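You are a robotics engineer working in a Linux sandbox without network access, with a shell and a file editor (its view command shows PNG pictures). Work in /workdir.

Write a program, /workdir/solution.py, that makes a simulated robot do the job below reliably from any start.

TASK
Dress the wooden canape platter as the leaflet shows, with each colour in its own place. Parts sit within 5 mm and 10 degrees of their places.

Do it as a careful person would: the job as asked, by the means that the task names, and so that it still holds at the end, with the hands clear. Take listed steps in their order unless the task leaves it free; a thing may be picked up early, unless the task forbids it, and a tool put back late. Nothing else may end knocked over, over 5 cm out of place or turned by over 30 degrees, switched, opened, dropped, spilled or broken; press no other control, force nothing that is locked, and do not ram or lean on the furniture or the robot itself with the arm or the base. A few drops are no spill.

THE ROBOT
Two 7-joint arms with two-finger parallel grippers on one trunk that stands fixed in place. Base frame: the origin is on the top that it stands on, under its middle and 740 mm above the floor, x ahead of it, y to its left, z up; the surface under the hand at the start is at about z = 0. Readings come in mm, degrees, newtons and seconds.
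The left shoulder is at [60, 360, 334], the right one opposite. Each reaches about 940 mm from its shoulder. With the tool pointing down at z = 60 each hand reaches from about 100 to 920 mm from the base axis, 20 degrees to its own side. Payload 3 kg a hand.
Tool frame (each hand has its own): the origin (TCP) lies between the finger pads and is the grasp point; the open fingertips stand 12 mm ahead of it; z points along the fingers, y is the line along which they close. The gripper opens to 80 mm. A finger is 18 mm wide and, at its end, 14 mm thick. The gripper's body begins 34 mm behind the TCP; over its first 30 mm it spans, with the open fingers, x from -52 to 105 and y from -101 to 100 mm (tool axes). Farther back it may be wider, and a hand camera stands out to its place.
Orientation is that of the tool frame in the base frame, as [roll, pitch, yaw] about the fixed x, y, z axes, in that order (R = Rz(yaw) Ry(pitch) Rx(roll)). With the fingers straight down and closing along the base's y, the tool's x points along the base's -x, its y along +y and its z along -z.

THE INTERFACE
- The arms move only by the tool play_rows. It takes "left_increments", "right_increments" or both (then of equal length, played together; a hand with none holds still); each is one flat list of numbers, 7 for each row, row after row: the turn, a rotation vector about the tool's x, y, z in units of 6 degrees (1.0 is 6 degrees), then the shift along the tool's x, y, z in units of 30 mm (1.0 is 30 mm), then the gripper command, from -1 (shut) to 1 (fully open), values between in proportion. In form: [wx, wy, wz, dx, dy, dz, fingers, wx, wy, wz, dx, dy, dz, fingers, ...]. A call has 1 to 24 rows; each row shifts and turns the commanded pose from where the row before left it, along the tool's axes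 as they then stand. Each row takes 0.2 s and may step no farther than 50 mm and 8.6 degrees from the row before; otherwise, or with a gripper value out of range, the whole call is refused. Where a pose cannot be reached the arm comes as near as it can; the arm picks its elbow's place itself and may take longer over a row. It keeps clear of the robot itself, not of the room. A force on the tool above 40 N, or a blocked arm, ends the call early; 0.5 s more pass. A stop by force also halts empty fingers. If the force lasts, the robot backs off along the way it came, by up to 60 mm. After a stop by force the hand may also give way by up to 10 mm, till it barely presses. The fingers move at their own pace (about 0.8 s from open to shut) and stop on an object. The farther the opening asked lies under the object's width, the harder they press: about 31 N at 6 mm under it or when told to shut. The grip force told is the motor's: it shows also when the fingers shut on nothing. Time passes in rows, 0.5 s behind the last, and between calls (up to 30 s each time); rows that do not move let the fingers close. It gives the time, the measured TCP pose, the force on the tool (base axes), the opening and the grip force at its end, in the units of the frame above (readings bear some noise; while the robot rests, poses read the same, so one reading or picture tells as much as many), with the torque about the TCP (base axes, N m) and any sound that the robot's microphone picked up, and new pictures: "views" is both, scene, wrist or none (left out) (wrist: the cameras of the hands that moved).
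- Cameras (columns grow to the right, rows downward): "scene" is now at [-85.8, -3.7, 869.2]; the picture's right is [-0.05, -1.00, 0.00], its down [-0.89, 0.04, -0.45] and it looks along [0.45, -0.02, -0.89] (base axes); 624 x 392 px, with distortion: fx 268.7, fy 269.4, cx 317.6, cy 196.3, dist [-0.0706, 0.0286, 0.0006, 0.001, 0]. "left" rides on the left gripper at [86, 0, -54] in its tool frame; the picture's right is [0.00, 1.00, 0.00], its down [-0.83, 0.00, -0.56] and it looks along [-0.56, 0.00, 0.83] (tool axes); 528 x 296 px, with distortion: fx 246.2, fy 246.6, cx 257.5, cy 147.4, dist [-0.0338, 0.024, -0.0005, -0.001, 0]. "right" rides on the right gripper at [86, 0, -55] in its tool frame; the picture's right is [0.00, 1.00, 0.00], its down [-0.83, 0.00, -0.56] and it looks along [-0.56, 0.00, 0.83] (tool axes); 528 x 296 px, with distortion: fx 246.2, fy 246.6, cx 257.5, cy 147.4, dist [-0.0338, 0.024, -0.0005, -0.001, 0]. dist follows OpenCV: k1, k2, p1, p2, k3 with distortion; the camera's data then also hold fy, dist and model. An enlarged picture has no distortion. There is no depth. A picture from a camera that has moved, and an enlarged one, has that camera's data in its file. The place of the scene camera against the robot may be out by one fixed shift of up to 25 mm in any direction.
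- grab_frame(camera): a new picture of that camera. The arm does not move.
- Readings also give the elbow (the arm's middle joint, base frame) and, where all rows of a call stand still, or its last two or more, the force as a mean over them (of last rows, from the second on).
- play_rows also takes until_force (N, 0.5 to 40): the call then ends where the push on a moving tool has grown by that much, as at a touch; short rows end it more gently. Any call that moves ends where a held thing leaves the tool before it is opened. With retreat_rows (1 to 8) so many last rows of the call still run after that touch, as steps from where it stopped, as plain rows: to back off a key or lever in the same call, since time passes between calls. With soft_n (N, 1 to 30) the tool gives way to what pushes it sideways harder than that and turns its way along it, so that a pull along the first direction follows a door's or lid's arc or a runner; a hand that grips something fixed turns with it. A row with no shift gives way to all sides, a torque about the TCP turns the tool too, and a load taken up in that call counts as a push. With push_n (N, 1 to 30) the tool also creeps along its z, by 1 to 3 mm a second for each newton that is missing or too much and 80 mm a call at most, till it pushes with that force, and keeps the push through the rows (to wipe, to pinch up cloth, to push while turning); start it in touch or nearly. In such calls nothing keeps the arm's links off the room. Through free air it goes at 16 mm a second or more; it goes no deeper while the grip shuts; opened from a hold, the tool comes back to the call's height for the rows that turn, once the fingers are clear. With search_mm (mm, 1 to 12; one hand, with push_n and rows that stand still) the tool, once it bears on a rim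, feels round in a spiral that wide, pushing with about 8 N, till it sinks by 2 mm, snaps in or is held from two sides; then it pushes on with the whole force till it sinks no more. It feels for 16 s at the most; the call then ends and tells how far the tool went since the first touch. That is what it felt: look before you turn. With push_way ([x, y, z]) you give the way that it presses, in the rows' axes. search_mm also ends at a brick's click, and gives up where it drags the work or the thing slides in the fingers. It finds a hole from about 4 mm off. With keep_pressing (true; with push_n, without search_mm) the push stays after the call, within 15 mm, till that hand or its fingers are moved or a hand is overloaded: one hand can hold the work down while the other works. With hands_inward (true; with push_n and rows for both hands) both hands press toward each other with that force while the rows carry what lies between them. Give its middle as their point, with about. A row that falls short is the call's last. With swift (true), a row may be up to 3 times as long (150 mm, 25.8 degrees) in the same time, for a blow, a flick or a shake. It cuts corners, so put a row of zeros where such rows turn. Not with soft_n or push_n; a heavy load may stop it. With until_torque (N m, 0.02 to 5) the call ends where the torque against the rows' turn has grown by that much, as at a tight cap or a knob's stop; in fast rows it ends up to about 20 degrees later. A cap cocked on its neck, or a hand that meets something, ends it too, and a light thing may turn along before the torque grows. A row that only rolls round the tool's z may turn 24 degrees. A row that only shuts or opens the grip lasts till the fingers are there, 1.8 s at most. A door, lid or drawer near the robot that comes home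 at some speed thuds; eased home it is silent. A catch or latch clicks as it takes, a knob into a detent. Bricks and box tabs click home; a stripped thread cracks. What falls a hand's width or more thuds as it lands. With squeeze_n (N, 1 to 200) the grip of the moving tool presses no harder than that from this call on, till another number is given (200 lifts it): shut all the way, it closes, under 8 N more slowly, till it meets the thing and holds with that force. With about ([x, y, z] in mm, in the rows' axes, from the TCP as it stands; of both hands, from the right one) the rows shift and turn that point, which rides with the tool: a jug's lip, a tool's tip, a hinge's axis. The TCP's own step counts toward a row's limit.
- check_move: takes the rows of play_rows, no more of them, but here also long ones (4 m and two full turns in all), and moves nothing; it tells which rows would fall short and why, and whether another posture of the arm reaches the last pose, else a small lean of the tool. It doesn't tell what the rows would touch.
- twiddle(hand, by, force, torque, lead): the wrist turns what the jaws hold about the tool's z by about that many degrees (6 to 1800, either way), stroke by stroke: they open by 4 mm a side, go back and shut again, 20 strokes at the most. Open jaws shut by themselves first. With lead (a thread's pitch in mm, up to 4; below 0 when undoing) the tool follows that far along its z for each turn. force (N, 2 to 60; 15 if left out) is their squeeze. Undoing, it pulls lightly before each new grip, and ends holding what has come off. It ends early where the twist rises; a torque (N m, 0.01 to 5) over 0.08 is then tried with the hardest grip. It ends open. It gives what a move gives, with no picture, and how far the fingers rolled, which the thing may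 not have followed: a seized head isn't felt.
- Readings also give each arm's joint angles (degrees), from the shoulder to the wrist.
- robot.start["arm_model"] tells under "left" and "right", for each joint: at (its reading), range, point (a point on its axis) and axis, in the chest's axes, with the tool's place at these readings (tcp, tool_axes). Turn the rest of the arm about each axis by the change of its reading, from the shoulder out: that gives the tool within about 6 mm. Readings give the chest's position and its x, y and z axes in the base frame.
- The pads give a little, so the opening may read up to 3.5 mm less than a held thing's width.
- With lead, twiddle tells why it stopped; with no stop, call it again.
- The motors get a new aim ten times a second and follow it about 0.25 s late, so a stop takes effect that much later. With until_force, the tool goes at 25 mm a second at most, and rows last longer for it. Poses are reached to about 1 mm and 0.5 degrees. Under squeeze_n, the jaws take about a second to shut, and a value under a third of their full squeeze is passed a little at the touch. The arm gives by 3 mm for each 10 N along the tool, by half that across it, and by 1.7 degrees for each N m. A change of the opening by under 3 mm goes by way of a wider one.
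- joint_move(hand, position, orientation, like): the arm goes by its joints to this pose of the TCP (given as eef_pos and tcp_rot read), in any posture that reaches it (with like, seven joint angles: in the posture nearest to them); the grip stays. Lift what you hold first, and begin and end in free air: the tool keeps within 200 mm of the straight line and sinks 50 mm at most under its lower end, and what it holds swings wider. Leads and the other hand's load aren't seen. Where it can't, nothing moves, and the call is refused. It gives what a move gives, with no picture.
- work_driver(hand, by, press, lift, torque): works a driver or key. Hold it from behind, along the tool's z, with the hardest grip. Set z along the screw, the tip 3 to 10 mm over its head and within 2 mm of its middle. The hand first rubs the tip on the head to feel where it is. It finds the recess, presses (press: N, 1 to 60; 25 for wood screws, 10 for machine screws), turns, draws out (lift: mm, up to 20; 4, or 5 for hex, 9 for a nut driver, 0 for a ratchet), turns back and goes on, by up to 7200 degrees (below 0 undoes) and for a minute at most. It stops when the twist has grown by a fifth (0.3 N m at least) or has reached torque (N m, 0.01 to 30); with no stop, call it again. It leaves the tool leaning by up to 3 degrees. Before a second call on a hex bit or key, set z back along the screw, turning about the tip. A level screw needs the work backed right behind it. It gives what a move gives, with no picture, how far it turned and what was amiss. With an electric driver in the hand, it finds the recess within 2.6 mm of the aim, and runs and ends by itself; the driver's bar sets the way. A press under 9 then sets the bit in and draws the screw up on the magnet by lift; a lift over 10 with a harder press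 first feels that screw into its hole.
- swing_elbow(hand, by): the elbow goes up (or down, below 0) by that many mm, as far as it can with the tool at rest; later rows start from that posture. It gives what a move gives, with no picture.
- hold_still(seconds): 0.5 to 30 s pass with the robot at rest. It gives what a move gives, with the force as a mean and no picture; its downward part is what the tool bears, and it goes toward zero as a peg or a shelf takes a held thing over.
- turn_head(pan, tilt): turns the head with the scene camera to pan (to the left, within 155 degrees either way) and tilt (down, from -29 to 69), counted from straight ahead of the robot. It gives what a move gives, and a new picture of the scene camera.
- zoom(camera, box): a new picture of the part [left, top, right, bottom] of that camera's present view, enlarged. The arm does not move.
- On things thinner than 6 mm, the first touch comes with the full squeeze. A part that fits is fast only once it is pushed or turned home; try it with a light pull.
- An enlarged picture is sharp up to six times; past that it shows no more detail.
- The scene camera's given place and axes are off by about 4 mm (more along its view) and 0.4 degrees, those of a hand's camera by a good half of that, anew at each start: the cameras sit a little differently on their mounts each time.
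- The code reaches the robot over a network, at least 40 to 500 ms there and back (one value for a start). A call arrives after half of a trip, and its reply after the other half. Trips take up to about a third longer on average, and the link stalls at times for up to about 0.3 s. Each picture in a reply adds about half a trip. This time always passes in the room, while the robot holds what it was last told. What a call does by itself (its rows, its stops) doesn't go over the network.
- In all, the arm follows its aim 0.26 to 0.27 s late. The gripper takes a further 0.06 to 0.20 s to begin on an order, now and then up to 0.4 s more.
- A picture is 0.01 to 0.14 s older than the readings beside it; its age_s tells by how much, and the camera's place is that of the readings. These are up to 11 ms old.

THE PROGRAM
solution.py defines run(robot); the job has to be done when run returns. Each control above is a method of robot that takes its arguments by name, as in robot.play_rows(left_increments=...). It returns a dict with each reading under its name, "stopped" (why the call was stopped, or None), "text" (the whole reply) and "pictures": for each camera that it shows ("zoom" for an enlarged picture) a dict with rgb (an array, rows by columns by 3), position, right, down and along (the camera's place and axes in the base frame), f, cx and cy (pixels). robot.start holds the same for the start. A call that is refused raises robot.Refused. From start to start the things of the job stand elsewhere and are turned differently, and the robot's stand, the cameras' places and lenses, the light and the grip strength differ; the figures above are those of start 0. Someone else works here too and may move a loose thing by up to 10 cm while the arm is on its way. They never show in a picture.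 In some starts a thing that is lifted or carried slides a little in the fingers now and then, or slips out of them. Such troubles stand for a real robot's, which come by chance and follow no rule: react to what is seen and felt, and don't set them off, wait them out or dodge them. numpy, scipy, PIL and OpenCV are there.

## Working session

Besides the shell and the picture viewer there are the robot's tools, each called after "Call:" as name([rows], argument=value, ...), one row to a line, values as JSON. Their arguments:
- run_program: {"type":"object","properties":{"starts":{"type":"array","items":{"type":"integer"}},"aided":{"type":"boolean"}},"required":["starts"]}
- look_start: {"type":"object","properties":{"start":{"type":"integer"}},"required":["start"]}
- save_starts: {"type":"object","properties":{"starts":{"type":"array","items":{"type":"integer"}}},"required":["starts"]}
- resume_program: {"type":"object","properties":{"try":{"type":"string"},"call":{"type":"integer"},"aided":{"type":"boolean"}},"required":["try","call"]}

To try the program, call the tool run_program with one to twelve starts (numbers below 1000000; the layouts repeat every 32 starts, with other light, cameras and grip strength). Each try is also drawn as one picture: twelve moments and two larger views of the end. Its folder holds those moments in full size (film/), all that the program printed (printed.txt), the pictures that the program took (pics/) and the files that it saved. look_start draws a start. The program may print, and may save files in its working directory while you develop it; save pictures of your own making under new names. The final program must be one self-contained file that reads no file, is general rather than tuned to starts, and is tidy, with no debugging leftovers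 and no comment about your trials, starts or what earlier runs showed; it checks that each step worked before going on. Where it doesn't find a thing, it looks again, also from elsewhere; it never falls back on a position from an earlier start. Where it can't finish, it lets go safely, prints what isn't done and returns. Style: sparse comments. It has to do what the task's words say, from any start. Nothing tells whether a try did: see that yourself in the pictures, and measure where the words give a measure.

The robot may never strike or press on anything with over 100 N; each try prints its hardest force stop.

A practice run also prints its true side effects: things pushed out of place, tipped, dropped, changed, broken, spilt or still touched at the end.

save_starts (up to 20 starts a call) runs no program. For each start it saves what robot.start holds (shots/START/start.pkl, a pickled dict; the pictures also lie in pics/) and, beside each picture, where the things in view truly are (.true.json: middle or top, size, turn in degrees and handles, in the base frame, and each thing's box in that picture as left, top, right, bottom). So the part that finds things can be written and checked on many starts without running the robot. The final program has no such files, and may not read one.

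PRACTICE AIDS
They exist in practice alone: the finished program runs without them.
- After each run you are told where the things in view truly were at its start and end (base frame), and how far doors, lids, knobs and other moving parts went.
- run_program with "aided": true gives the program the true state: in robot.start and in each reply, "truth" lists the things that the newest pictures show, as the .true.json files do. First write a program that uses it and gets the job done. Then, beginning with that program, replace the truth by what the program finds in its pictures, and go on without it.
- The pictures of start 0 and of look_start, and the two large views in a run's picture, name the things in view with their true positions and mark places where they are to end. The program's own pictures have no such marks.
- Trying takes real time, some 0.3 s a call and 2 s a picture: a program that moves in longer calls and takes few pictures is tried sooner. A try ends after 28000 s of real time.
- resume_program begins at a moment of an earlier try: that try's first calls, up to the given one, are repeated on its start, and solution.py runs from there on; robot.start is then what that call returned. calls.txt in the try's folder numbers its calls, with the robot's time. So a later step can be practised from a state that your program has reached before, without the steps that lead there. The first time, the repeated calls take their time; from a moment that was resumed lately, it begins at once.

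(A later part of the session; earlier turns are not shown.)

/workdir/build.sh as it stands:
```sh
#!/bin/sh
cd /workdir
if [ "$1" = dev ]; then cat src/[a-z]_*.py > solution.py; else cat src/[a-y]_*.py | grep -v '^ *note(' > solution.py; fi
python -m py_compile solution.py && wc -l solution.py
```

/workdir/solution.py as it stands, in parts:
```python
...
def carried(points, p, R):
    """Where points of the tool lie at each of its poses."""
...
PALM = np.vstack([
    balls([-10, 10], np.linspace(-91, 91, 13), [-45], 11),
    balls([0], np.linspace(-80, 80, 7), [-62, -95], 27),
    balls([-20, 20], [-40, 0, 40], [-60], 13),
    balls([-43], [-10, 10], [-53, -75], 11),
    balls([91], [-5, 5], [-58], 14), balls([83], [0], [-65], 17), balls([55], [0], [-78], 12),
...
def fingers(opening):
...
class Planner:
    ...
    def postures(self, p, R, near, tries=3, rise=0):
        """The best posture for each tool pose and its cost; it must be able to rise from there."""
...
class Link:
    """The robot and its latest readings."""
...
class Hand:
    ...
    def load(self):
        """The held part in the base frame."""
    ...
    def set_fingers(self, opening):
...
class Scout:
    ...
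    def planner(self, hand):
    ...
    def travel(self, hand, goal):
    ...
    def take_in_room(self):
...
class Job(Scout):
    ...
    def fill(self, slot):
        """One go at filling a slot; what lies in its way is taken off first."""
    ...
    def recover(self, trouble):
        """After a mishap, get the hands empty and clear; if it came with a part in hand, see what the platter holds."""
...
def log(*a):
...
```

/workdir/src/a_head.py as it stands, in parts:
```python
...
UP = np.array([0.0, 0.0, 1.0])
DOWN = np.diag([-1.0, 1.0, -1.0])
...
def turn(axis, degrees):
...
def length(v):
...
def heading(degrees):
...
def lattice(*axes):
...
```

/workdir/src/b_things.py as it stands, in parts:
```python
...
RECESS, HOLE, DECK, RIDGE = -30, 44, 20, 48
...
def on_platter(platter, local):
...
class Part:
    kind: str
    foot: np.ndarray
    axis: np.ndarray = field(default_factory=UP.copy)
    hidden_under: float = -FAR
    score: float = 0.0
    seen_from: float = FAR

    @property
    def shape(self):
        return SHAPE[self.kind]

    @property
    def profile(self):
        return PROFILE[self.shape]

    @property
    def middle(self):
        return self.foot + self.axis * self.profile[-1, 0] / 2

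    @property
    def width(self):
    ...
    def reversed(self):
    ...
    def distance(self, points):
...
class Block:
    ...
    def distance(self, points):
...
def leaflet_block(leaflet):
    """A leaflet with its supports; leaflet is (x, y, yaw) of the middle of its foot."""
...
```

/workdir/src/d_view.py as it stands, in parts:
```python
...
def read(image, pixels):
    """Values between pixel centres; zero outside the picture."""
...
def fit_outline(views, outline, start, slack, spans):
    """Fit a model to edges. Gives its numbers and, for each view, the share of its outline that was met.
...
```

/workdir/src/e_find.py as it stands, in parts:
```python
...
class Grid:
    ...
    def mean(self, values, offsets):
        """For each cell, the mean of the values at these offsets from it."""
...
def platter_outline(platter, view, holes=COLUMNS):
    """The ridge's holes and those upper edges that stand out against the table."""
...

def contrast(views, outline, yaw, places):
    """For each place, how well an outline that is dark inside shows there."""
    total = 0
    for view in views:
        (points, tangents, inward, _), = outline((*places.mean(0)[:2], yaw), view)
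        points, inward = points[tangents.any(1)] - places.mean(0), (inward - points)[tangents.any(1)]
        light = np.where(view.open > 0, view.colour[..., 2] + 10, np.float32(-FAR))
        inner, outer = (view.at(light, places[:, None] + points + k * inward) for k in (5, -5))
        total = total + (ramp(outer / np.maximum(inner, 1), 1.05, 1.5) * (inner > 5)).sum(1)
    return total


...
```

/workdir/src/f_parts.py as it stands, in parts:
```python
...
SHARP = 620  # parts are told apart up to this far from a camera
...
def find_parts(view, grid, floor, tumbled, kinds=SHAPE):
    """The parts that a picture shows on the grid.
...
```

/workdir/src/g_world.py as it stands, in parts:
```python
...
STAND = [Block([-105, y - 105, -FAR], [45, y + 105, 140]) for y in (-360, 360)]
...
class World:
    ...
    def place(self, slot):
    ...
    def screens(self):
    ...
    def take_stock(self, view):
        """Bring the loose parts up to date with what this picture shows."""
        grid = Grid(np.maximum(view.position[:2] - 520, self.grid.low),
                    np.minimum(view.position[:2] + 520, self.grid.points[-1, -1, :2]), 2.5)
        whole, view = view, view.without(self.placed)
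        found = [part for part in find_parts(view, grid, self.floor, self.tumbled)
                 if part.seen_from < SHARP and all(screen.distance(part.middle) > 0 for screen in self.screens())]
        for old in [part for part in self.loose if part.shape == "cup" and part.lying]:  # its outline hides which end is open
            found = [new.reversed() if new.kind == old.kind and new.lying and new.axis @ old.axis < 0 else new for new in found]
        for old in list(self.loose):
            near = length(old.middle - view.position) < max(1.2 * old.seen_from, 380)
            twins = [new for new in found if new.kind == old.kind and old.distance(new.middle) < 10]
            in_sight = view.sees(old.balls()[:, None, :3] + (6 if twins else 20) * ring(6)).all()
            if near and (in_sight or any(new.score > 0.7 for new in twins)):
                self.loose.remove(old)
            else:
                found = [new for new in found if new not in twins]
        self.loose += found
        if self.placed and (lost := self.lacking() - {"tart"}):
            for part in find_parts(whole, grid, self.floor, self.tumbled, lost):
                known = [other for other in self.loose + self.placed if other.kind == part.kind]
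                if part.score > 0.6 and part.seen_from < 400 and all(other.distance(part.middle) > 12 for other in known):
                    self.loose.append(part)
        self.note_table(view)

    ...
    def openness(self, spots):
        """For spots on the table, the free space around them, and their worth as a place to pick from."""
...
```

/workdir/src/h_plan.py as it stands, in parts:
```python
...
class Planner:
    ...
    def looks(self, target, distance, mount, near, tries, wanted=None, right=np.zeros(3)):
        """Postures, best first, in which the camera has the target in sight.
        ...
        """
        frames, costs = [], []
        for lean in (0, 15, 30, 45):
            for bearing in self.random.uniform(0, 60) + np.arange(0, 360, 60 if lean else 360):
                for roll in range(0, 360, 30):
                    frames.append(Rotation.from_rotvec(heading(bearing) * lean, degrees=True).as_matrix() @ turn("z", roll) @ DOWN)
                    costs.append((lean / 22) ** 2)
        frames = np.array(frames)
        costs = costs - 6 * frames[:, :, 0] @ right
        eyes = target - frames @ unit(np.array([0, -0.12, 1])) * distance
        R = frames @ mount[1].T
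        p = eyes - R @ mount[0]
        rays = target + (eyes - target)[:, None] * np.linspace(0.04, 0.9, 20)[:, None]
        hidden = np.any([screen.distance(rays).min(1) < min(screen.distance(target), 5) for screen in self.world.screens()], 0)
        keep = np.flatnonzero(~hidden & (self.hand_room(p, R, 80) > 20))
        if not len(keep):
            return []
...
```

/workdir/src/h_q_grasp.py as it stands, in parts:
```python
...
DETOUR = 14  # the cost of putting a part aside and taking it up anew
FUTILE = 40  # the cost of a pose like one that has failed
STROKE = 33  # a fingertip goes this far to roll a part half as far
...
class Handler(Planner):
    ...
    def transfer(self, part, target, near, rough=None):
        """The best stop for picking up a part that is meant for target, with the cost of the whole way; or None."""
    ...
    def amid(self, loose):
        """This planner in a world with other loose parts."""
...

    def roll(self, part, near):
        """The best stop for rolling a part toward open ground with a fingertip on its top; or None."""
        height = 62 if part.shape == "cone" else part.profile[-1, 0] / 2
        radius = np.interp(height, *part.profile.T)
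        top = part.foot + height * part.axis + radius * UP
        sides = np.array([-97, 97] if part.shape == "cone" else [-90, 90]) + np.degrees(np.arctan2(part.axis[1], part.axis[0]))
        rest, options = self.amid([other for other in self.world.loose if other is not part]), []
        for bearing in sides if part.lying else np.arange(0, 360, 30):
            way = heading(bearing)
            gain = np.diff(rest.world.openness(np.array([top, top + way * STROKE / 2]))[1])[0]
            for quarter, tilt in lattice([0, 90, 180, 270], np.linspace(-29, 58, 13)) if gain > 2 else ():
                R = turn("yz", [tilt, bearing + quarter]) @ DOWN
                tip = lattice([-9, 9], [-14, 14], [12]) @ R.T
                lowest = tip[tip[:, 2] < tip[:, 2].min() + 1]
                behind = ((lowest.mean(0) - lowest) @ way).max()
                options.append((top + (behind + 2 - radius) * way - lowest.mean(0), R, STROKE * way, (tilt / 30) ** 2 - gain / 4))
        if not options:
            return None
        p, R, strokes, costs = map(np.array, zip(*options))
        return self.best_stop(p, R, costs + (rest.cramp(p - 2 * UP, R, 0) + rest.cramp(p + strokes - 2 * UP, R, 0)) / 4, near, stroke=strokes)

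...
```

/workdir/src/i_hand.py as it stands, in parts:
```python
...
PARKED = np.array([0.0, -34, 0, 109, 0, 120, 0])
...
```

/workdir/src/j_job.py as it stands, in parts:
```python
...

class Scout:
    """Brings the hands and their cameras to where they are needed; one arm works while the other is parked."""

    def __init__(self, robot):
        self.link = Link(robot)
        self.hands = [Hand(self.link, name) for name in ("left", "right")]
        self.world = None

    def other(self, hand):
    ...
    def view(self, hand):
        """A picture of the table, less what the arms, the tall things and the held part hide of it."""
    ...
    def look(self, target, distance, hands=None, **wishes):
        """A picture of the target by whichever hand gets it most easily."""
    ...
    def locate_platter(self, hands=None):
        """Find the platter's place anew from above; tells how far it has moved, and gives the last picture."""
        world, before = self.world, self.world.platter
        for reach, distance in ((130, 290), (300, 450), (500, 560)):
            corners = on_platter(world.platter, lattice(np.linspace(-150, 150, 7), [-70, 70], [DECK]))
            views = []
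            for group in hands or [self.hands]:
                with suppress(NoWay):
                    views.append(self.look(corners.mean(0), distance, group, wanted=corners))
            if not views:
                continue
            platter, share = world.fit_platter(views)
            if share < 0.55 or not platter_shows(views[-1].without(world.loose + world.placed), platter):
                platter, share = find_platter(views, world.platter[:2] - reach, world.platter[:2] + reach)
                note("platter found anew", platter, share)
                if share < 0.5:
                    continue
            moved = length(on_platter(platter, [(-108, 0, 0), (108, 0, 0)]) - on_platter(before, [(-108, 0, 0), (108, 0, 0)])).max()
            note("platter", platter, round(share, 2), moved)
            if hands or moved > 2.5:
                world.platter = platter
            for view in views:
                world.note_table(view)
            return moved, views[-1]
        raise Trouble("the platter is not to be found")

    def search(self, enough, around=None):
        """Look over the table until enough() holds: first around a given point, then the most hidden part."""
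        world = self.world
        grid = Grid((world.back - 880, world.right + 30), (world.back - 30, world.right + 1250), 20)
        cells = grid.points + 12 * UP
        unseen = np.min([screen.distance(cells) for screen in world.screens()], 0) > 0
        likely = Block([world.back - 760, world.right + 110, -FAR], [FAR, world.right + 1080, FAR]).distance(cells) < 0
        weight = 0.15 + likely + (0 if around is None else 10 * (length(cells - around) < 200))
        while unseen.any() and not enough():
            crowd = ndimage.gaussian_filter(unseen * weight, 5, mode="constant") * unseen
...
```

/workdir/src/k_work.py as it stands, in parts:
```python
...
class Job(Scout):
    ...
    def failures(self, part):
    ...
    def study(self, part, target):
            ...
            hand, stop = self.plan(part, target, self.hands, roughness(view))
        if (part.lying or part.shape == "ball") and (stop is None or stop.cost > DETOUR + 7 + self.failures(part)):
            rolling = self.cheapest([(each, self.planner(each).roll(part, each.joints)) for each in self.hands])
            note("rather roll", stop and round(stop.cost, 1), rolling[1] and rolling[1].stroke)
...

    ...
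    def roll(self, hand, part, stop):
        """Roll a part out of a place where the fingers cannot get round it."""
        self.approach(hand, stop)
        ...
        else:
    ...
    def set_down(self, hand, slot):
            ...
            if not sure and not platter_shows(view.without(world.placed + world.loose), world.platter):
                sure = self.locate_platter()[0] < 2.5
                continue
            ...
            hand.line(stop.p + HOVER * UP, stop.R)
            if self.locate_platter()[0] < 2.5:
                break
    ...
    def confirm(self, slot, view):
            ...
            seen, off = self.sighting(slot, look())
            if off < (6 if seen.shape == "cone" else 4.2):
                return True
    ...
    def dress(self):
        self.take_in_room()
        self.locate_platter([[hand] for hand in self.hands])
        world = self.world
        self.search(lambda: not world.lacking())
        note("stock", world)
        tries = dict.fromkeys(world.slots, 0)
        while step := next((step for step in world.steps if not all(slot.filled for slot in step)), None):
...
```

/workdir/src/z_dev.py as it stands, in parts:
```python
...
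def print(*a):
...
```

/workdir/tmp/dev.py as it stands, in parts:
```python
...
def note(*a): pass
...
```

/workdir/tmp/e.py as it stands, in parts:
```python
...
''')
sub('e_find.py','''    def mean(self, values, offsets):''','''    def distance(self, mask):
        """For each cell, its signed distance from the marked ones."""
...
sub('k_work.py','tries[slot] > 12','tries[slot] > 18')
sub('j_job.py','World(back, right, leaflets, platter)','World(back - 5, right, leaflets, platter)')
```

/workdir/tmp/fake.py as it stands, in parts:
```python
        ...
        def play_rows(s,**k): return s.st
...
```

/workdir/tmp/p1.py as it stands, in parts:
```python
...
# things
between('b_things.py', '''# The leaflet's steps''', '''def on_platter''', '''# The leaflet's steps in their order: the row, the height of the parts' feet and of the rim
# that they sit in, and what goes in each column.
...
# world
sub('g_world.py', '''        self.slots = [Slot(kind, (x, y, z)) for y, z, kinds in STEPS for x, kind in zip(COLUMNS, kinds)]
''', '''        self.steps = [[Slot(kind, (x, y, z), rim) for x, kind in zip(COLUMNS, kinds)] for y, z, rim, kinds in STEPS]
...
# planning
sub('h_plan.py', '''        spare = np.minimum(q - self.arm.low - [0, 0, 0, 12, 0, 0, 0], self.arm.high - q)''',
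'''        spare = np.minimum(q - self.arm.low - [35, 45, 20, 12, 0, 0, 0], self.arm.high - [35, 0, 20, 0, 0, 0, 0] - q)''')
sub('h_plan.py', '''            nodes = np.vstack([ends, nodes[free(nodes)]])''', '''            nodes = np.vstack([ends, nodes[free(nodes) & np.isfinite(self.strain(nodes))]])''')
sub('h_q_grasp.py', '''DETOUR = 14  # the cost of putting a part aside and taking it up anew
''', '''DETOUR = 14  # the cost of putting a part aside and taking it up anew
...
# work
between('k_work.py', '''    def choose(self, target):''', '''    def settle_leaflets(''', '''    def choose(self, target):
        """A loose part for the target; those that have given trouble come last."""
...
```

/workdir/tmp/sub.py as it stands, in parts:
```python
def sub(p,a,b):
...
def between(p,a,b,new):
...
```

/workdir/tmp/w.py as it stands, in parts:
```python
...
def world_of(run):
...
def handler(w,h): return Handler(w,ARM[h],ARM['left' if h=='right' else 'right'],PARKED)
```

```bash
cd /workdir; python - <<'E'
import sys; sys.path.insert(0,'tmp')
from sub import *
sub('h_plan.py','costs = costs - 6 * frames','costs = costs - 15 * frames')
sub('e_find.py','''def contrast(views, outline, yaw, places):''','''def askew_outline(numbers, view):
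    """The outline of the platter numbers[:3], as seen by a camera that is turned about the TCP by numbers[3:]."""
    p, R = view.tool
    T = R @ turn("xyz", numbers[3:]) @ R.T
    (points, tangents, inward, kind), = platter_outline(numbers[:3], view)
    return [((points - p) @ T + p, tangents, (inward - p) @ T + p, kind)]


def contrast(views, outline, yaw, places):''')
sub('j_job.py','''    def search(self, enough, around=None):''','''    def calibrate(self, hand):
        """Correct the aim of a hand's camera: the platter must show in one place however the hand is turned."""
        platter = self.world.platter
        views = [self.look(on_platter(platter, DECK * UP), 290, [hand], right=heading(platter[2] + roll)) for roll in (0, 90, 180)]
        numbers, shares = fit_outline(views, askew_outline, [*platter, 0, 0, 0], [5, 5, 2, 0.25, 0.25, 0.25], [6, 3, 2])
        note("calibrated", hand.name, numbers[:3], 100 * numbers[3:], 100 * shares)
        if shares.min() > 0.55 and length(numbers[3:]) < 1:
            hand.mount = [turn("xyz", numbers[3:]) @ each for each in hand.mount]
            self.world.platter = numbers[:3]

    def search(self, enough, around=None):''')
sub('j_job.py','if hands or moved > 2.5:','if hands or moved > SHIFTED:')
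sub('j_job.py','class Scout:','''SHIFTED = 1.8  # a platter that seems to have moved by less than this has not


class Scout:''')
sub('k_work.py','sure = self.locate_platter()[0] < 2.5','sure = self.locate_platter()[0] < SHIFTED')
sub('k_work.py','if self.locate_platter()[0] < 2.5:','if self.locate_platter()[0] < SHIFTED:')
sub('k_work.py','else 4.2)','else 3.8)')
sub('k_work.py','''        self.locate_platter([[hand] for hand in self.hands])
''','''        self.locate_platter([[hand] for hand in self.hands])
        for hand in reversed(self.hands):
            with suppress(NoWay):
                self.calibrate(hand)
''')
sub('g_world.py','''        found = [part for part in find_parts(view, grid, self.floor, self.tumbled)
                 if part.seen_from < SHARP and all(screen.distance(part.middle) > 0 for screen in self.screens())]
''','''        found = [part for part in find_parts(view, grid, self.floor, self.tumbled) if part.seen_from < SHARP
                 and all(piece.distance(part.middle) > -part.width / 2 for piece in STAND)
                 and all(leaflet_block(leaflet).distance(part.middle) > 0 for leaflet in self.leaflets)]
''')
between('h_q_grasp.py','    def roll(self, part, near):','        if not options:','''    def roll(self, part, near):
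        """The best stop for rolling or dragging a part toward open ground with a fingertip on its top; or None."""
        height = 62 if part.shape == "cone" else part.profile[-1, 0] / 2
        radius = np.interp(height, *part.profile.T)
        top = part.foot + height * part.axis + (radius if part.rolls else height) * UP
        reaches = [radius - 2] if part.lying else {"tart": [10, 0, -8, -14], "cup": [8, 0], "ball": [9, 4]}[part.shape]
        sides = np.array([-97, 97] if part.shape == "cone" else [-90, 90]) + np.degrees(np.arctan2(part.axis[1], part.axis[0]))
        rest, options = self.amid([other for other in self.world.loose if other is not part]), []
        for bearing in sides if part.lying else np.arange(0, 360, 15):
            way = heading(bearing)
            gain = np.diff(rest.world.openness(np.array([top, top + way * STROKE / 2]))[1])[0]
            for quarter, tilt, reach in lattice([0, 90, 180, 270], np.linspace(-29, 58, 13), reaches) if gain > 2 else ():
                R = turn("yz", [tilt, bearing + quarter]) @ DOWN
                tip = lattice([-9, 9], [-14, 14], [12]) @ R.T
                lowest = tip[tip[:, 2] < tip[:, 2].min() + 1]
                behind = ((lowest.mean(0) - lowest) @ way).max()
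                cost = (tilt / 30) ** 2 + (reaches[0] - reach - gain) / 4
                options.append((top + (behind - reach) * way - lowest.mean(0), R, STROKE * way, cost))
''')
sub('b_things.py','''    @property
    def bottom(self):''','''    @property
    def rolls(self):
        return self.shape == "ball" or abs(self.axis[2]) < 0.8

    @property
    def bottom(self):''')
sub('h_q_grasp.py','reaches = [radius - 2] if part.lying else {"tart": [10, 0, -8, -14], "cup": [8, 0], "ball": [9, 4]}[part.shape]',
 'reaches = {"tart": [10, 0, -8, -14], "cup": [12, 4], "ball": [9, 4], "cone": [12.5]}[part.shape]  # past its middle')
sub('k_work.py','''        if (part.lying or part.shape == "ball") and (stop is None or stop.cost > DETOUR + 7 + self.failures(part)):
''','''        bearable = DETOUR + 7 + self.failures(part) if part.rolls else FUTILE
        if (part.lying or part.shape != "cone") and (stop is None or stop.cost > bearable):
''')
sub('k_work.py','"""Roll a part out of a place where','"""Roll or drag a part out of a place where')
E
cat > tmp/t41.py <<'E'
exec(open('/workdir/tmp/w.py').read())
o,w=world_of('033_start329')
for kind,r,a in (('tart',97,-39),('tart',92,-39),('tart',97,0),('tart',110,-60),('tart',125,-30),('beetroot',108,-39),('tomato',113,-39)):
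    part=Part(kind,np.array([60,360,0.5])+r*heading(a)); w.loose=[part]
    for h in ('left','right'):
        H=handler(w,h); t0=time.time()
        s=H.transfer(part,w.place(next(x for x in w.slots if x.kind==kind)),PARKED); t1=time.time(); q=H.roll(part,PARKED); t2=time.time()
        L=H.looks(part.middle,250,o['log'][0]['mount'],PARKED,2)
        print(kind,r,a,h,s and round(s.cost,1),q and (round(q.cost,1),q.R[:,2],q.stroke,q.p-part.middle),len(L),round(t1-t0),round(t2-t1))
E
python tmp/t41.py
```

```text
tart 97 -39 left None (np.float64(9.3), array([-0.85,  0.  , -0.53]), array([ -0., -33.,   0.]), array([  5.41, -28.  ,  21.24])) 4 1 1
tart 97 -39 right None (np.float64(8.2), array([-0.85,  0.  , -0.53]), array([ -0., -33.,   0.]), array([  5.41, -28.  ,  21.24])) 4 2 1
tart 92 -39 left None None 4 1 1
tart 92 -39 right None None 4 1 1
tart 97 0 left None (np.float64(6.1), array([-0.85,  0.  , -0.53]), array([33.,  0.,  0.]), array([19.41,  0.  , 21.24])) 4 1 1
tart 97 0 right None (np.float64(6.8), array([-0.82,  0.22, -0.53]), array([31.88, -8.54,  0.  ]), array([18.75, -5.02, 21.24])) 4 1 1
tart 110 -60 left None (np.float64(2.9), array([-0.42,  0.73, -0.53]), array([ 16.5 , -28.58,   0.  ]), array([ 2.7 , -4.68, 21.24])) 4 2 2
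tart 110 -60 right None (np.float64(4.1), array([-0.82,  0.22, -0.53]), array([ -8.54, -31.88,   0.  ]), array([  1.6 , -14.92,  21.24])) 4 1 1
tart 125 -30 left 25.3 (np.float64(0.8), array([-0.85,  0.  , -0.53]), array([33.,  0.,  0.]), array([-4.59,  0.  , 21.24])) 4 2 2
tart 125 -30 right 10.1 (np.float64(0.8), array([-0.85,  0.  , -0.53]), array([33.,  0.,  0.]), array([-4.59,  0.  , 21.24])) 4 0 2
beetroot 108 -39 left None (np.float64(4.7), array([-0.85,  0.  , -0.53]), array([ -0., -33.,   0.]), array([  5.41, -10.  ,  24.49])) 4 3 1
beetroot 108 -39 right None (np.float64(4.4), array([-0.85,  0.  , -0.53]), array([ -0., -33.,   0.]), array([  5.41, -10.  ,  24.49])) 4 2 1
tomato 113 -39 left 31.0 (np.float64(2.3), array([-0.85,  0.  , -0.53]), array([ -0., -33.,   0.]), array([ 5.41, -5.  , 25.16])) 4 3 1
tomato 113 -39 right 31.8 (np.float64(2.0), array([-0.85,  0.  , -0.53]), array([ -0., -33.,   0.]), array([ 5.41, -5.  , 25.16])) 4 3 1
```

```bash
cd /workdir; cat > tmp/x_resume.py <<'E'

def _link_init(self, robot):
    self.robot = robot
    state = dict(robot.start)
    if "arm_model" not in state or len(state["pictures"]) < 2:
        state = dict(robot.play_rows(left_increments=[0, 0, 0, 0, 0, 0, 1] * 3, right_increments=[0, 0, 0, 0, 0, -1, 1] * 3, views="wrist"))
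        state["arm_model"] = robot.start.get("arm_model") or MODEL
    self.state = state
Link.__init__ = _link_init
def _focus(self):
    self.take_in_room(); self.locate_platter([[hand] for hand in self.hands]); world = self.world
    for hand in reversed(self.hands): self.calibrate(hand)
    for s in world.steps[0][:3]: s.filled = True
    slot = world.steps[0][3]; self.lost_at = np.array([132, 213, 8.])
    for _ in range(6):
        try:
            self.fill(slot)
            if slot.filled: return
        except Trouble as t:
            self.recover(t)
Job.dress = _focus
E
./build.sh dev; python - <<'E' >> solution.py
import pickle,json,numpy as np
m=pickle.load(open('/workdir/shots/9/start.pkl','rb'))['arm_model']
print("MODEL =",json.dumps(m,default=lambda a:np.asarray(a).tolist()))
E
cat tmp/x_resume.py >> solution.py; python -m py_compile solution.py
```

```text
1947 solution.py
```

Call:
resume_program(try="033_start329", call=97, aided=true)

```text
start 329: the program crashed; ended at 229 s after 0 calls; force stops 0; side effects: none; picture: runs/035_start329/film.png
truly, at the start (base frame, mm): canape platter middle [399.0, -100.0, 24.0], turned -88.0 degrees; tart shell middle [361.0, 222.0, 12.0], turned -20.0 degrees; beetroot cup middle [270.0, -508.0, 11.0], turned -91.0 degrees; mozzarella pearl middle [203.0, -53.0, 11.0], turned -171.0 degrees; salmon cone middle [278.0, -38.0, 11.0], turned 170.0 degrees; tart shell middle [277.0, 133.0, 12.0], turned 107.0 degrees; cucumber cup middle [527.0, -206.0, 11.0], turned -10.0 degrees; cherry tomato middle [193.0, -158.0, 11.0], turned -178.0 degrees; avocado cone middle [538.0, 54.0, 11.0], turned 177.0 degrees; tart shell middle [133.0, 213.0, 8.0], turned -69.0 degrees; beetroot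 cup middle [543.0, -477.0, 11.0], turned 73.0 degrees; mozzarella pearl middle [632.0, -421.0, 11.0], turned -45.0 degrees; avocado cone middle [601.0, 269.0, 11.0], turned 165.0 degrees; tart shell middle [357.0, 133.0, 12.0], turned 141.0 degrees; cucumber cup middle [375.0, -339.0, 15.0], turned 175.0 degrees; cherry tomato middle [643.0, -356.0, 11.0], turned 147.0 degrees
truly, at the end (base frame, mm): canape platter middle [399.0, -100.0, 24.0], turned -88.0 degrees; tart shell middle [370.0, -139.0, 23.0], turned -40.0 degrees; mozzarella pearl middle [203.0, -53.0, 11.0], turned -171.0 degrees; salmon cone middle [278.0, -38.0, 11.0], turned 170.0 degrees; tart shell middle [366.0, -66.0, 23.0], turned 117.0 degrees; cucumber cup middle [527.0, -206.0, 11.0], turned -10.0 degrees; cherry tomato middle [193.0, -158.0, 11.0], turned -178.0 degrees; avocado cone middle [538.0, 54.0, 11.0], turned 177.0 degrees; tart shell middle [135.0, 299.0, 8.0], turned -69.0 degrees; avocado cone middle [601.0, 269.0, 11.0], turned 165.0 degrees; salmon cone middle [193.0, 33.0, 11.0], turned -137.0 degrees; pastry tray middle [317.0, 173.0, 6.0], turned -90.0 degrees; star knob middle [330.0, 360.0, 12.0], turned 90.0 degrees; star knob middle [330.0, 445.0, 12.0], turned 90.0 degrees; pusher block middle [415.0, 360.0, 20.0], turned 90.0 degrees; cone stand middle [482.0, 169.0, 15.0], turned -91.0 degrees
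t):
  File "<frozen runpy>", line 203, in _run_module_as_main
  File "<frozen runpy>", line 88, in _run_code
          ~~~~~~~~~~~~~~^^^^^^^^^^^^^^^
  File "<frozen runpy>", line 294, in run_path
  File "<frozen runpy>", line 98, in _run_module_code
  File "<frozen runpy>", line 88, in _run_code
  File "solution.py", line 1948, in <module>
    MODEL = {"left": {"at": [13.48, 14.66, 6.03, 101.02, -1.69, 64.41, 20.07], "range": [[-164.0, 164.0], [-99.0, 99.0], [-164.0, 164.0], [6.0, 174.0], [-164.0, 164.0], [-33.0, 179.0], [-209.0, 119.0]], "point": [[60.0, 360.0, 0.0], [60.0, 360.0, 0.0], [137.8, 341.4, 305.8], [212.9, 314.4, 285.0], [572.6, 185.8, 193.5], [572.6, 185.8, 193.5], [655.2, 155.6, 86.5]], "axis": [[0.0, 0.0, -1.0], [0.2331, 0.9724, 0.0], [-0.2461, 0.059, -0.9675], [0.3307, 0.9434, -0.0266], [-0.8473, 0.3092, 0.4319], [0.3428, 0.9394, 0.0001], [-0.0001, 0.0, 1.0]], "slides": [false, false, false, false, false, false, false], "tcp": [655.2, 155.6, -13.5], "tool_axes": [[-1.0, -0.0004, -0.0001], [-0.0004, 1.0, 0.0], [0.0001, 0.0, -1.0]]}, "right": {"at": [1.64, -7.93, 0.02, 134.77, 0.0, 53.16, 1.63], "range": [[-164.0, 164.0], [-99.0, 99.0], [-164.0, 164.0], [6.0, 174.0], [-164.0, 164.0], [-33.0, 179.0], [-209.0, 119.0]], "point": [[60.0, -360.0, 0.0], [60.0, -360.0, 0.0], [16.4, -361.2, 313.0], [98.1, -358.9, 324.4], [454.7, -348.6, 160.2], [454.7, -348.6, 160.2], [542.7, -346.0, 53.2]], "axis": [[0.0, 0.0, 1.0], [-0.0286, 0.9996, 0.0], [-0.1379, -0.0039, 0.9904], [-0.029, 0.9996, -0.0001], [0.8, 0.0231, -0.5996], [-0.029, 0.9996, 0.0], [0.0, 0.0, -1.0]], "slides": [false, false, false, false, false, false, false], "tcp": [542.7, -346.0, -46.8], "tool_axes": [[-1.0, -0.0005, 0.0], [-0.0005, 1.0, 0.0], [0.0, 0.0, -1.0]]}}
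                                                                                                                                                                                                                                                                                                                                                                                                                                                                                                                                                                              ^^^^^
NameError: name 'false' is not defined. Did you mean: 'False'?
```

```bash
cd /workdir; sed -i '/^MODEL =/s/false/False/g' solution.py; grep '^MODEL =' solution.py > tmp/x_model.py; python -c "exec(open('solution.py').read())"
```

```text
(no output)
```

Call:
resume_program(try="033_start329", call=97, aided=true)

```text
start 329: the program ran to its end; ended at 399 s after 90 calls; force stops 0; side effects: none; picture: runs/036_start329/film.png
truly, at the start (base frame, mm): canape platter middle [399.0, -100.0, 24.0], turned -88.0 degrees; tart shell middle [361.0, 222.0, 12.0], turned -20.0 degrees; beetroot cup middle [270.0, -508.0, 11.0], turned -91.0 degrees; mozzarella pearl middle [203.0, -53.0, 11.0], turned -171.0 degrees; salmon cone middle [278.0, -38.0, 11.0], turned 170.0 degrees; tart shell middle [277.0, 133.0, 12.0], turned 107.0 degrees; cucumber cup middle [527.0, -206.0, 11.0], turned -10.0 degrees; cherry tomato middle [193.0, -158.0, 11.0], turned -178.0 degrees; avocado cone middle [538.0, 54.0, 11.0], turned 177.0 degrees; tart shell middle [133.0, 213.0, 8.0], turned -69.0 degrees; beetroot cup middle [543.0, -477.0, 11.0], turned 73.0 degrees; mozzarella pearl middle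 [632.0, -421.0, 11.0], turned -45.0 degrees; avocado cone middle [601.0, 269.0, 11.0], turned 165.0 degrees; tart shell middle [357.0, 133.0, 12.0], turned 141.0 degrees; cucumber cup middle [375.0, -339.0, 15.0], turned 175.0 degrees; cherry tomato middle [643.0, -356.0, 11.0], turned 147.0 degrees
truly, at the end (base frame, mm): canape platter middle [399.0, -100.0, 24.0], turned -88.0 degrees; tart shell middle [370.0, -139.0, 23.0], turned -40.0 degrees; beetroot cup middle [270.0, -508.0, 11.0], turned -91.0 degrees; mozzarella pearl middle [203.0, -53.0, 11.0], turned -171.0 degrees; salmon cone middle [278.0, -38.0, 11.0], turned 170.0 degrees; tart shell middle [366.0, -66.0, 23.0], turned 117.0 degrees; cucumber cup middle [527.0, -206.0, 11.0], turned -10.0 degrees; cherry tomato middle [193.0, -158.0, 11.0], turned -178.0 degrees; avocado cone middle [538.0, 54.0, 11.0], turned 177.0 degrees; tart shell middle [135.0, 299.0, 8.0], turned -69.0 degrees; beetroot cup middle [543.0, -477.0, 11.0], turned 73.0 degrees; mozzarella pearl middle [632.0, -421.0, 11.0], turned -45.0 degrees; avocado cone middle [601.0, 269.0, 11.0], turned 165.0 degrees; tart shell middle [363.0, 5.0, 23.0], turned 137.0 degrees; cucumber cup middle [375.0, -339.0, 15.0], turned 175.0 degrees; cherry tomato middle [643.0, -356.0, 11.0], turned 147.0 degrees
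joint_move was refused: it found no way there; nothing moved
joint_move was refused: it found no way there; nothing moved
joint_move was refused: it found no way there; nothing moved
joint_move was refused: it found no way there; nothing moved
joint_move was refused: it found no way there; nothing moved
joint_move was refused: it found no way there; nothing moved
Not done: the platter lacks tart, beetroot, cucumber, beetroot, cucumber, mozzarella, tomato, mozzarella, tomato, salmon, avocado, avocado, salmon.
```

```bash
cd /workdir; cut -c1-230 runs/036_start329/log.txt
```

```text
[252s v3] platter [ 398.1 -100.3  -87.7] 0.9 2.1291964082752033
[268s v6] calibrated right [ 398.9 -100.6  -87.5] [  4.8 -14.2   1.3] [89.3 82.9 91.7]
[283s v9] calibrated left [ 398.8 -100.6  -87.8] [ -5.5 -14.5  -5. ] [89.3 90.7 89.3]
[293s v11] rather roll None [ -0. -33.   0.]
[293s v11] plan tart right [134.1 299.7   7.4] (np.float64(8.6), True, array([-85.,   0., -53.]), 0)
[308s v11] REFUSED joint_move w [30. 24. 20. 97. 21. 86. 34.] [46. 53. 30. 90. 32. 69. 51.] [140. 272.  94.]
[316s v11] short play_rows right hand out of reach, approached as far as the arm can: row 2 (row 2: the arm would meet the robot's body; short by 4.0 mm and 0.0 degrees)
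[316s v11] PRINT joint_move was refused: it found no way there; nothing moved
[320s v12] rather roll None [ -0. -33.   0.]
[320s v12] plan tart right [134.6 299.7   7.5] (np.float64(17.7), True, array([-85.,   0., -53.]), 0)
[320s v12] REFUSED joint_move w [66. 40.  5. 86. 31. 70. 55.] [53. 50. 20. 90. 40. 72. 47.] [140. 272.  94.]
[332s v12] short play_rows right hand out of reach, approached as far as the arm can: row 1 (row 1: the arm would meet the robot's body; short by 16.0 mm and 4.0 degrees)
[332s v12] short play_rows right hand out of reach, approached as far as the arm can: row 1 (row 1: the arm would meet the robot's body; short by 18.0 mm and 4.0 degrees)
[333s v12] short play_rows right hand out of reach, approached as far as the arm can: row 1 (row 1: the arm would meet the robot's body; short by 16.0 mm and 4.0 degrees)
[333s v12] PRINT joint_move was refused: it found no way there; nothing moved
[337s v13] rather roll None [ -0. -33.   0.]
[337s v13] plan tart right [134.6 299.5   7.4] (np.float64(27.7), True, array([-85.,   0., -53.]), 0)
[337s v13] REFUSED joint_move w [65. 40.  6. 86. 31. 70. 55.] [52. 51. 22. 90. 38. 71. 47.] [140. 271.  94.]
[348s v13] short play_rows right hand out of reach, approached as far as the arm can: row 1 (row 1: the arm would meet the robot's body; short by 16.0 mm and 4.0 degrees)
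[349s v13] short play_rows right hand out of reach, approached as far as the arm can: row 1 (row 1: the arm would meet the robot's body; short by 17.0 mm and 4.0 degrees)
[350s v13] short play_rows right hand out of reach, approached as far as the arm can: row 1 (row 1: the arm would meet the robot's body; short by 16.0 mm and 4.0 degrees)
[350s v13] PRINT joint_move was refused: it found no way there; nothing moved
[353s v14] rather roll None [ -0. -33.   0.]
[353s v14] plan tart right [134.5 299.6   7.4] (np.float64(37.8), True, array([-85.,   0., -53.]), 0)
[353s v14] REFUSED joint_move w [65. 40.  6. 86. 30. 70. 55.] [50. 51. 25. 90. 36. 71. 48.] [140. 272.  94.]
[364s v14] short play_rows right hand out of reach, approached as far as the arm can: row 1 (row 1: the arm would meet the robot's body; short by 4.0 mm and 1.0 degrees)
[365s v14] short play_rows right hand out of reach, approached as far as the arm can: row 1 (row 1: the arm would meet the robot's body; short by 17.0 mm and 4.0 degrees)
[366s v14] short play_rows right hand out of reach, approached as far as the arm can: row 1 (row 1: the arm would meet the robot's body; short by 16.0 mm and 4.0 degrees)
[366s v14] PRINT joint_move was refused: it found no way there; nothing moved
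[370s v15] rather roll None [ -0. -33.   0.]
[370s v15] plan tart right [134.5 299.4   7.6] (np.float64(47.8), True, array([-85.,   0., -53.]), 0)
[370s v15] REFUSED joint_move w [66. 40.  5. 86. 31. 70. 55.] [57. 49. 15. 89. 44. 74. 45.] [140. 271.  94.]
[378s v15] short play_rows right hand out of reach, approached as far as the arm can: row 1 (row 1: the arm would meet the robot's body; short by 14.0 mm and 4.0 degrees)
[379s v15] short play_rows right hand out of reach, approached as far as the arm can: row 1 (row 1: the arm would meet the robot's body; short by 17.0 mm and 4.0 degrees)
[380s v15] short play_rows right hand out of reach, approached as far as the arm can: row 1 (row 1: the arm would meet the robot's body; short by 17.0 mm and 5.0 degrees)
[380s v15] PRINT joint_move was refused: it found no way there; nothing moved
[383s v16] rather roll None [ -0. -33.   0.]
[383s v16] plan tart right [134.5 299.4   7.4] (np.float64(57.7), True, array([-85.,   0., -53.]), 0)
[383s v16] REFUSED joint_move w [65. 40.  6. 86. 31. 70. 55.] [53. 50. 20. 90. 40. 72. 47.] [140. 271.  94.]
[393s v16] short play_rows right hand out of reach, approached as far as the arm can: row 1 (row 1: the arm would meet the robot's body; short by 5.0 mm and 1.0 degrees)
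[393s v16] short play_rows right hand out of reach, approached as far as the arm can: row 1 (row 1: the arm would meet the robot's body; short by 17.0 mm and 4.0 degrees)
[394s v16] short play_rows right hand out of reach, approached as far as the arm can: row 1 (row 1: the arm would meet the robot's body; short by 16.0 mm and 4.0 degrees)
[394s v16] PRINT joint_move was refused: it found no way there; nothing moved
[399s v16] PRINT Not done: the platter lacks tart, beetroot, cucumber, beetroot, cucumber, mozzarella, tomato, mozzarella, tomato, salmon, avocado, avocado, salmon.
[399s v16] real 202 cpu 67 MB 145
```

```bash
cd /workdir; cat > tmp/x_ped.py <<'E'

import re
def _probe(self):
    self.take_in_room(); self.locate_platter(); world = self.world
    axis = np.array([60, 360, 0.])
    for hand in self.hands:
        for a, tilt, q, op in ((-60, 58, 0, 0), (-30, 58, 0, 0), (0, 58, 0, 0), (-30, 40, 0, 0), (-30, -29, 180, 0), (-30, 0, 180, 60), (-30, 0, 90, 60), (-30, 0, 0, 60), (-75, -14, 180, 60)):
            hand.set_fingers(op)
            R = turn("yz", [tilt, a + q]) @ DOWN
            p = axis + 230 * heading(a) + 120 * UP
            qq, c = self.planner(hand).postures(p[None], R[None], hand.joints, 12)
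            if not np.isfinite(c[0]): log("no posture", hand.name, a, tilt, q); continue
            try: self.travel(hand, qq[0])
            except Trouble as t: log("no", hand.name, a, tilt, q, t); continue
            out = []
            for z in (20, 60, 95, 140):
                here, Rn = hand.pose
                start = axis + 230 * heading(a) + z * UP
                rs = np.arange(230, 60, -1.0); P = axis + rs[:, None] * heading(a) + z * UP; RR = np.tile(R, (len(rs), 1, 1))
                H = self.planner(hand); local = np.vstack([PALM + [0, 0, 0, 1.5], fingers(op)])
                room = np.min([s.distance(carried(local[:, :3], P, RR)) - local[:, 3] for s in STAND], (0, 2)); corner = P + RR @ [-52, 0, -34]
                ok = (room > 0.5) & (np.hypot(corner[:, 0] - 60, np.abs(corner[:, 1]) - 360) > 102)
                mine = rs[np.argmin(ok) - 1]
                first = axis + (mine + 36) * heading(a) + z * UP
                rows = [[0, 0, 0, *((first - here) @ Rn / 30), op / 40 - 1]] + [[0, 0, 0, *((-2.5 * heading(a)) @ Rn / 30), op / 40 - 1]] * 23
                r = self.link.robot.check_move(**{hand.name + "_increments": [float(v) for row in rows for v in row]})
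                m = re.search(r"rows? (\d+)", r["text"].split("short")[1] if False else r["text"])
                out.append((z, int(mine), m and mine + 36 - 2.5 * (int(m.group(1)) - 1)))
                if not out[:-1] and a == -60: log(r["text"][:300])
            log("limit", hand.name, a, tilt, q, [(z, m, float(x or 0)) for z, m, x in out])
Job.dress = _probe
E
./build.sh dev; cat tmp/x_ped.py >> solution.py; python -m py_compile solution.py
```

```text
1947 solution.py
```

Call:
run_program(starts=[329], aided=true)

```text
start 329: the program ran to its end; ended at 84 s after 84 calls; force stops 0; side effects: none; picture: runs/037_start329/film.png
truly, at the start (base frame, mm): canape platter middle [399.0, -100.0, 24.0], turned -88.0 degrees; tart shell middle [361.0, 222.0, 12.0], turned -20.0 degrees; beetroot cup middle [270.0, -508.0, 11.0], turned -91.0 degrees; mozzarella pearl middle [203.0, -53.0, 11.0], turned -171.0 degrees; salmon cone middle [278.0, -38.0, 11.0], turned 170.0 degrees; tart shell middle [277.0, 133.0, 12.0], turned 107.0 degrees; cucumber cup middle [527.0, -206.0, 11.0], turned -10.0 degrees; cherry tomato middle [193.0, -158.0, 11.0], turned -178.0 degrees; avocado cone middle [538.0, 54.0, 11.0], turned 177.0 degrees; tart shell middle [133.0, 213.0, 8.0], turned -69.0 degrees; beetroot cup middle [543.0, -477.0, 11.0], turned 73.0 degrees; mozzarella pearl middle [632.0, -421.0, 11.0], turned -45.0 degrees; avocado cone middle [601.0, 269.0, 11.0], turned 165.0 degrees; tart shell middle [357.0, 133.0, 12.0], turned 141.0 degrees; cucumber cup middle [375.0, -339.0, 15.0], turned 175.0 degrees; cherry tomato middle [643.0, -356.0, 11.0], turned 147.0 degrees
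truly, at the end (base frame, mm): canape platter middle [399.0, -100.0, 24.0], turned -88.0 degrees; tart shell middle [361.0, 222.0, 12.0], turned -20.0 degrees; beetroot cup middle [270.0, -508.0, 11.0], turned -91.0 degrees; mozzarella pearl middle [203.0, -53.0, 11.0], turned -171.0 degrees; salmon cone middle [278.0, -38.0, 11.0], turned 170.0 degrees; tart shell middle [277.0, 133.0, 12.0], turned 107.0 degrees; cucumber cup middle [527.0, -206.0, 11.0], turned -10.0 degrees; cherry tomato middle [193.0, -158.0, 11.0], turned -178.0 degrees; avocado cone middle [538.0, 54.0, 11.0], turned 177.0 degrees; tart shell middle [133.0, 213.0, 8.0], turned -69.0 degrees; beetroot cup middle [543.0, -477.0, 11.0], turned 73.0 degrees; mozzarella pearl middle [632.0, -421.0, 11.0], turned -45.0 degrees; avocado cone middle [601.0, 269.0, 11.0], turned 165.0 degrees; tart shell middle [357.0, 133.0, 12.0], turned 141.0 degrees; cucumber cup middle [375.0, -339.0, 15.0], turned 175.0 degrees; cherry tomato middle [643.0, -356.0, 11.0], turned 147.0 degrees
Not done: the platter lacks tart, tart, tart, tart, beetroot, cucumber, beetroot, cucumber, mozzarella, tomato, mozzarella, tomato, salmon, avocado, avocado, salmon.
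```

```bash
cd /workdir; cut -c1-330 runs/037_start329/log.txt
```

```text
[13s v2] platter [ 397.6 -100.   -87.5] 0.9 2.070749984955348
[26s v2] left hand would fall short: row 17, 18, 19, 20, 21, 22, 23, 24 (row 17: the arm would meet the robot's body; short by 3.0 mm and 0.0 degrees; no clear posture reaches the last pose from here; it does with the tool turned by [13.0, 20.0, 18.0] degrees about the base axes)
[26s v2] limit left -60 58 0 [(20, 114, 110.0), (60, 114, 115.0), (95, 114, 115.0), (140, 114, 115.0)]
[29s v2] limit left -30 58 0 [(20, 114, 110.0), (60, 114, 115.0), (95, 114, 115.0), (140, 114, 115.0)]
[31s v2] limit left 0 58 0 [(20, 114, 105.0), (60, 114, 112.5), (95, 114, 112.5), (140, 114, 112.5)]
[33s v2] limit left -30 40 0 [(20, 148, 141.5), (60, 141, 0.0), (95, 124, 115.0), (140, 124, 115.0)]
[39s v2] limit left -30 -29 180 [(20, 131, 149.5), (60, 131, 164.5), (95, 131, 167.0), (140, 131, 157.0)]
[41s v2] no posture left -30 0 180
[41s v2] no posture left -30 0 90
[41s v2] no posture left -30 0 0
[41s v2] no posture left -75 -14 180
[58s v2] right hand would fall short: row 17, 18, 19, 20, 21, 22, 23, 24 (row 17: the arm would meet the robot's body; short by 3.0 mm and 0.0 degrees; no clear posture reaches the last pose from here; it does with the tool turned by [13.0, 20.0, 18.0] degrees about the base axes)
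[58s v2] limit right -60 58 0 [(20, 114, 110.0), (60, 114, 115.0), (95, 114, 115.0), (140, 114, 115.0)]
[60s v2] limit right -30 58 0 [(20, 114, 110.0), (60, 114, 115.0), (95, 114, 115.0), (140, 114, 115.0)]
[60s v2] no posture right 0 58 0
[62s v2] limit right -30 40 0 [(20, 148, 141.5), (60, 141, 0.0), (95, 124, 115.0), (140, 124, 115.0)]
[68s v2] limit right -30 -29 180 [(20, 131, 124.5), (60, 131, 124.5), (95, 131, 114.5), (140, 131, 114.5)]
[72s v2] limit right -30 0 180 [(20, 155, 151.0), (60, 155, 153.5), (95, 155, 136.0), (140, 155, 0.0)]
[75s v2] limit right -30 0 90 [(20, 208, 204.0), (60, 208, 204.0), (95, 208, 189.0), (140, 184, 165.0)]
[78s v2] limit right -30 0 0 [(20, 206, 209.5), (60, 206, 209.5), (95, 206, 187.0), (140, 182, 163.0)]
[78s v2] no posture right -75 -14 180
[84s v2] PRINT Not done: the platter lacks tart, tart, tart, tart, beetroot, cucumber, beetroot, cucumber, mozzarella, tomato, mozzarella, tomato, salmon, avocado, avocado, salmon.
[84s v2] real 80 cpu 6 MB 132
```

```bash
cd /workdir; sed -i 's/for hand in self.hands:$/for hand in self.hands[1:]:/; s/for a, tilt, q, op in .*/for a, tilt, q, op in [(a, t, q, op) for op in (0, 80) for a, t, q in ((-45, 58, 0), (-45, 58, 15), (-45, 58, 30), (-45, 58, 45), (-30, 58, -30), (-45, 42, 30), (-30, -29, 150), (-30, -29, 210))]:/; s/first = axis + (mine + 36)/first = axis + (mine + 45)/; s/m and mine + 36/m and mine + 45/' tmp/x_ped.py; ./build.sh dev; cat tmp/x_ped.py >> solution.py; python -m py_compile solution.py
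```

```text
1947 solution.py
```

Call:
run_program(starts=[329], aided=true)

```text
start 329: the program ran to its end; ended at 72 s after 96 calls; force stops 0; side effects: none; picture: runs/038_start329/film.png
truly, at the start (base frame, mm): canape platter middle [399.0, -100.0, 24.0], turned -88.0 degrees; tart shell middle [361.0, 222.0, 12.0], turned -20.0 degrees; beetroot cup middle [270.0, -508.0, 11.0], turned -91.0 degrees; mozzarella pearl middle [203.0, -53.0, 11.0], turned -171.0 degrees; salmon cone middle [278.0, -38.0, 11.0], turned 170.0 degrees; tart shell middle [277.0, 133.0, 12.0], turned 107.0 degrees; cucumber cup middle [527.0, -206.0, 11.0], turned -10.0 degrees; cherry tomato middle [193.0, -158.0, 11.0], turned -178.0 degrees; avocado cone middle [538.0, 54.0, 11.0], turned 177.0 degrees; tart shell middle [133.0, 213.0, 8.0], turned -69.0 degrees; beetroot cup middle [543.0, -477.0, 11.0], turned 73.0 degrees; mozzarella pearl middle [632.0, -421.0, 11.0], turned -45.0 degrees; avocado cone middle [601.0, 269.0, 11.0], turned 165.0 degrees; tart shell middle [357.0, 133.0, 12.0], turned 141.0 degrees; cucumber cup middle [375.0, -339.0, 15.0], turned 175.0 degrees; cherry tomato middle [643.0, -356.0, 11.0], turned 147.0 degrees
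truly, at the end (base frame, mm): canape platter middle [399.0, -100.0, 24.0], turned -88.0 degrees; tart shell middle [361.0, 222.0, 12.0], turned -20.0 degrees; beetroot cup middle [270.0, -508.0, 11.0], turned -91.0 degrees; mozzarella pearl middle [203.0, -53.0, 11.0], turned -171.0 degrees; salmon cone middle [278.0, -38.0, 11.0], turned 170.0 degrees; tart shell middle [277.0, 133.0, 12.0], turned 107.0 degrees; cucumber cup middle [527.0, -206.0, 11.0], turned -10.0 degrees; cherry tomato middle [193.0, -158.0, 11.0], turned -178.0 degrees; avocado cone middle [538.0, 54.0, 11.0], turned 177.0 degrees; tart shell middle [133.0, 213.0, 8.0], turned -69.0 degrees; beetroot cup middle [543.0, -477.0, 11.0], turned 73.0 degrees; mozzarella pearl middle [632.0, -421.0, 11.0], turned -45.0 degrees; avocado cone middle [601.0, 269.0, 11.0], turned 165.0 degrees; tart shell middle [357.0, 133.0, 12.0], turned 141.0 degrees; cucumber cup middle [375.0, -339.0, 15.0], turned 175.0 degrees; cherry tomato middle [643.0, -356.0, 11.0], turned 147.0 degrees
Not done: the platter lacks tart, tart, tart, tart, beetroot, cucumber, beetroot, cucumber, mozzarella, tomato, mozzarella, tomato, salmon, avocado, avocado, salmon.
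```

```bash
cd /workdir; cut -c1-330 runs/038_start329/log.txt
```

```text
[13s v2] platter [397.5 -99.6 -87.6] 0.88 1.3691154240396117
[23s v2] limit right -45 58 0 [(20, 114, 109.0), (60, 114, 116.5), (95, 114, 116.5), (140, 114, 116.5)]
[24s v2] limit right -45 58 15 [(20, 116, 113.5), (60, 116, 118.5), (95, 116, 118.5), (140, 116, 118.5)]
[26s v2] limit right -45 58 30 [(20, 118, 113.0), (60, 118, 120.5), (95, 118, 120.5), (140, 118, 120.5)]
[28s v2] limit right -45 58 45 [(20, 119, 114.0), (60, 119, 121.5), (95, 119, 121.5), (140, 119, 121.5)]
[31s v2] limit right -30 58 -30 [(20, 118, 113.0), (60, 118, 120.5), (95, 118, 120.5), (140, 118, 120.5)]
[33s v2] limit right -45 42 30 [(20, 143, 138.0), (60, 134, 0.0), (95, 118, 118.0), (140, 118, 118.0)]
[37s v2] limit right -30 -29 150 [(20, 128, 128.0), (60, 128, 128.0), (95, 127, 119.5), (140, 127, 119.5)]
[40s v2] limit right -30 -29 210 [(20, 128, 128.0), (60, 128, 130.5), (95, 127, 119.5), (140, 127, 119.5)]
[48s v2] limit right -45 58 0 [(20, 114, 109.0), (60, 104, 106.5), (95, 104, 106.5), (140, 104, 106.5)]
[49s v2] limit right -45 58 15 [(20, 117, 112.0), (60, 117, 117.0), (95, 117, 117.0), (140, 117, 117.0)]
[51s v2] limit right -45 58 30 [(20, 130, 0.0), (60, 130, 132.5), (95, 130, 132.5), (140, 130, 132.5)]
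[53s v2] limit right -45 58 45 [(20, 143, 0.0), (60, 143, 145.5), (95, 143, 133.0), (140, 143, 133.0)]
[56s v2] limit right -30 58 -30 [(20, 130, 0.0), (60, 130, 132.5), (95, 130, 132.5), (140, 130, 132.5)]
[58s v2] limit right -45 42 30 [(20, 143, 138.0), (60, 134, 129.0), (95, 130, 130.0), (140, 130, 130.0)]
[64s v2] limit right -30 -29 150 [(20, 129, 129.0), (60, 129, 131.5), (95, 129, 131.5), (140, 129, 131.5)]
[66s v2] limit right -30 -29 210 [(20, 129, 129.0), (60, 129, 129.0), (95, 129, 129.0), (140, 129, 129.0)]
[72s v2] PRINT Not done: the platter lacks tart, tart, tart, tart, beetroot, cucumber, beetroot, cucumber, mozzarella, tomato, mozzarella, tomato, salmon, avocado, avocado, salmon.
[72s v2] real 103 cpu 5 MB 132
```

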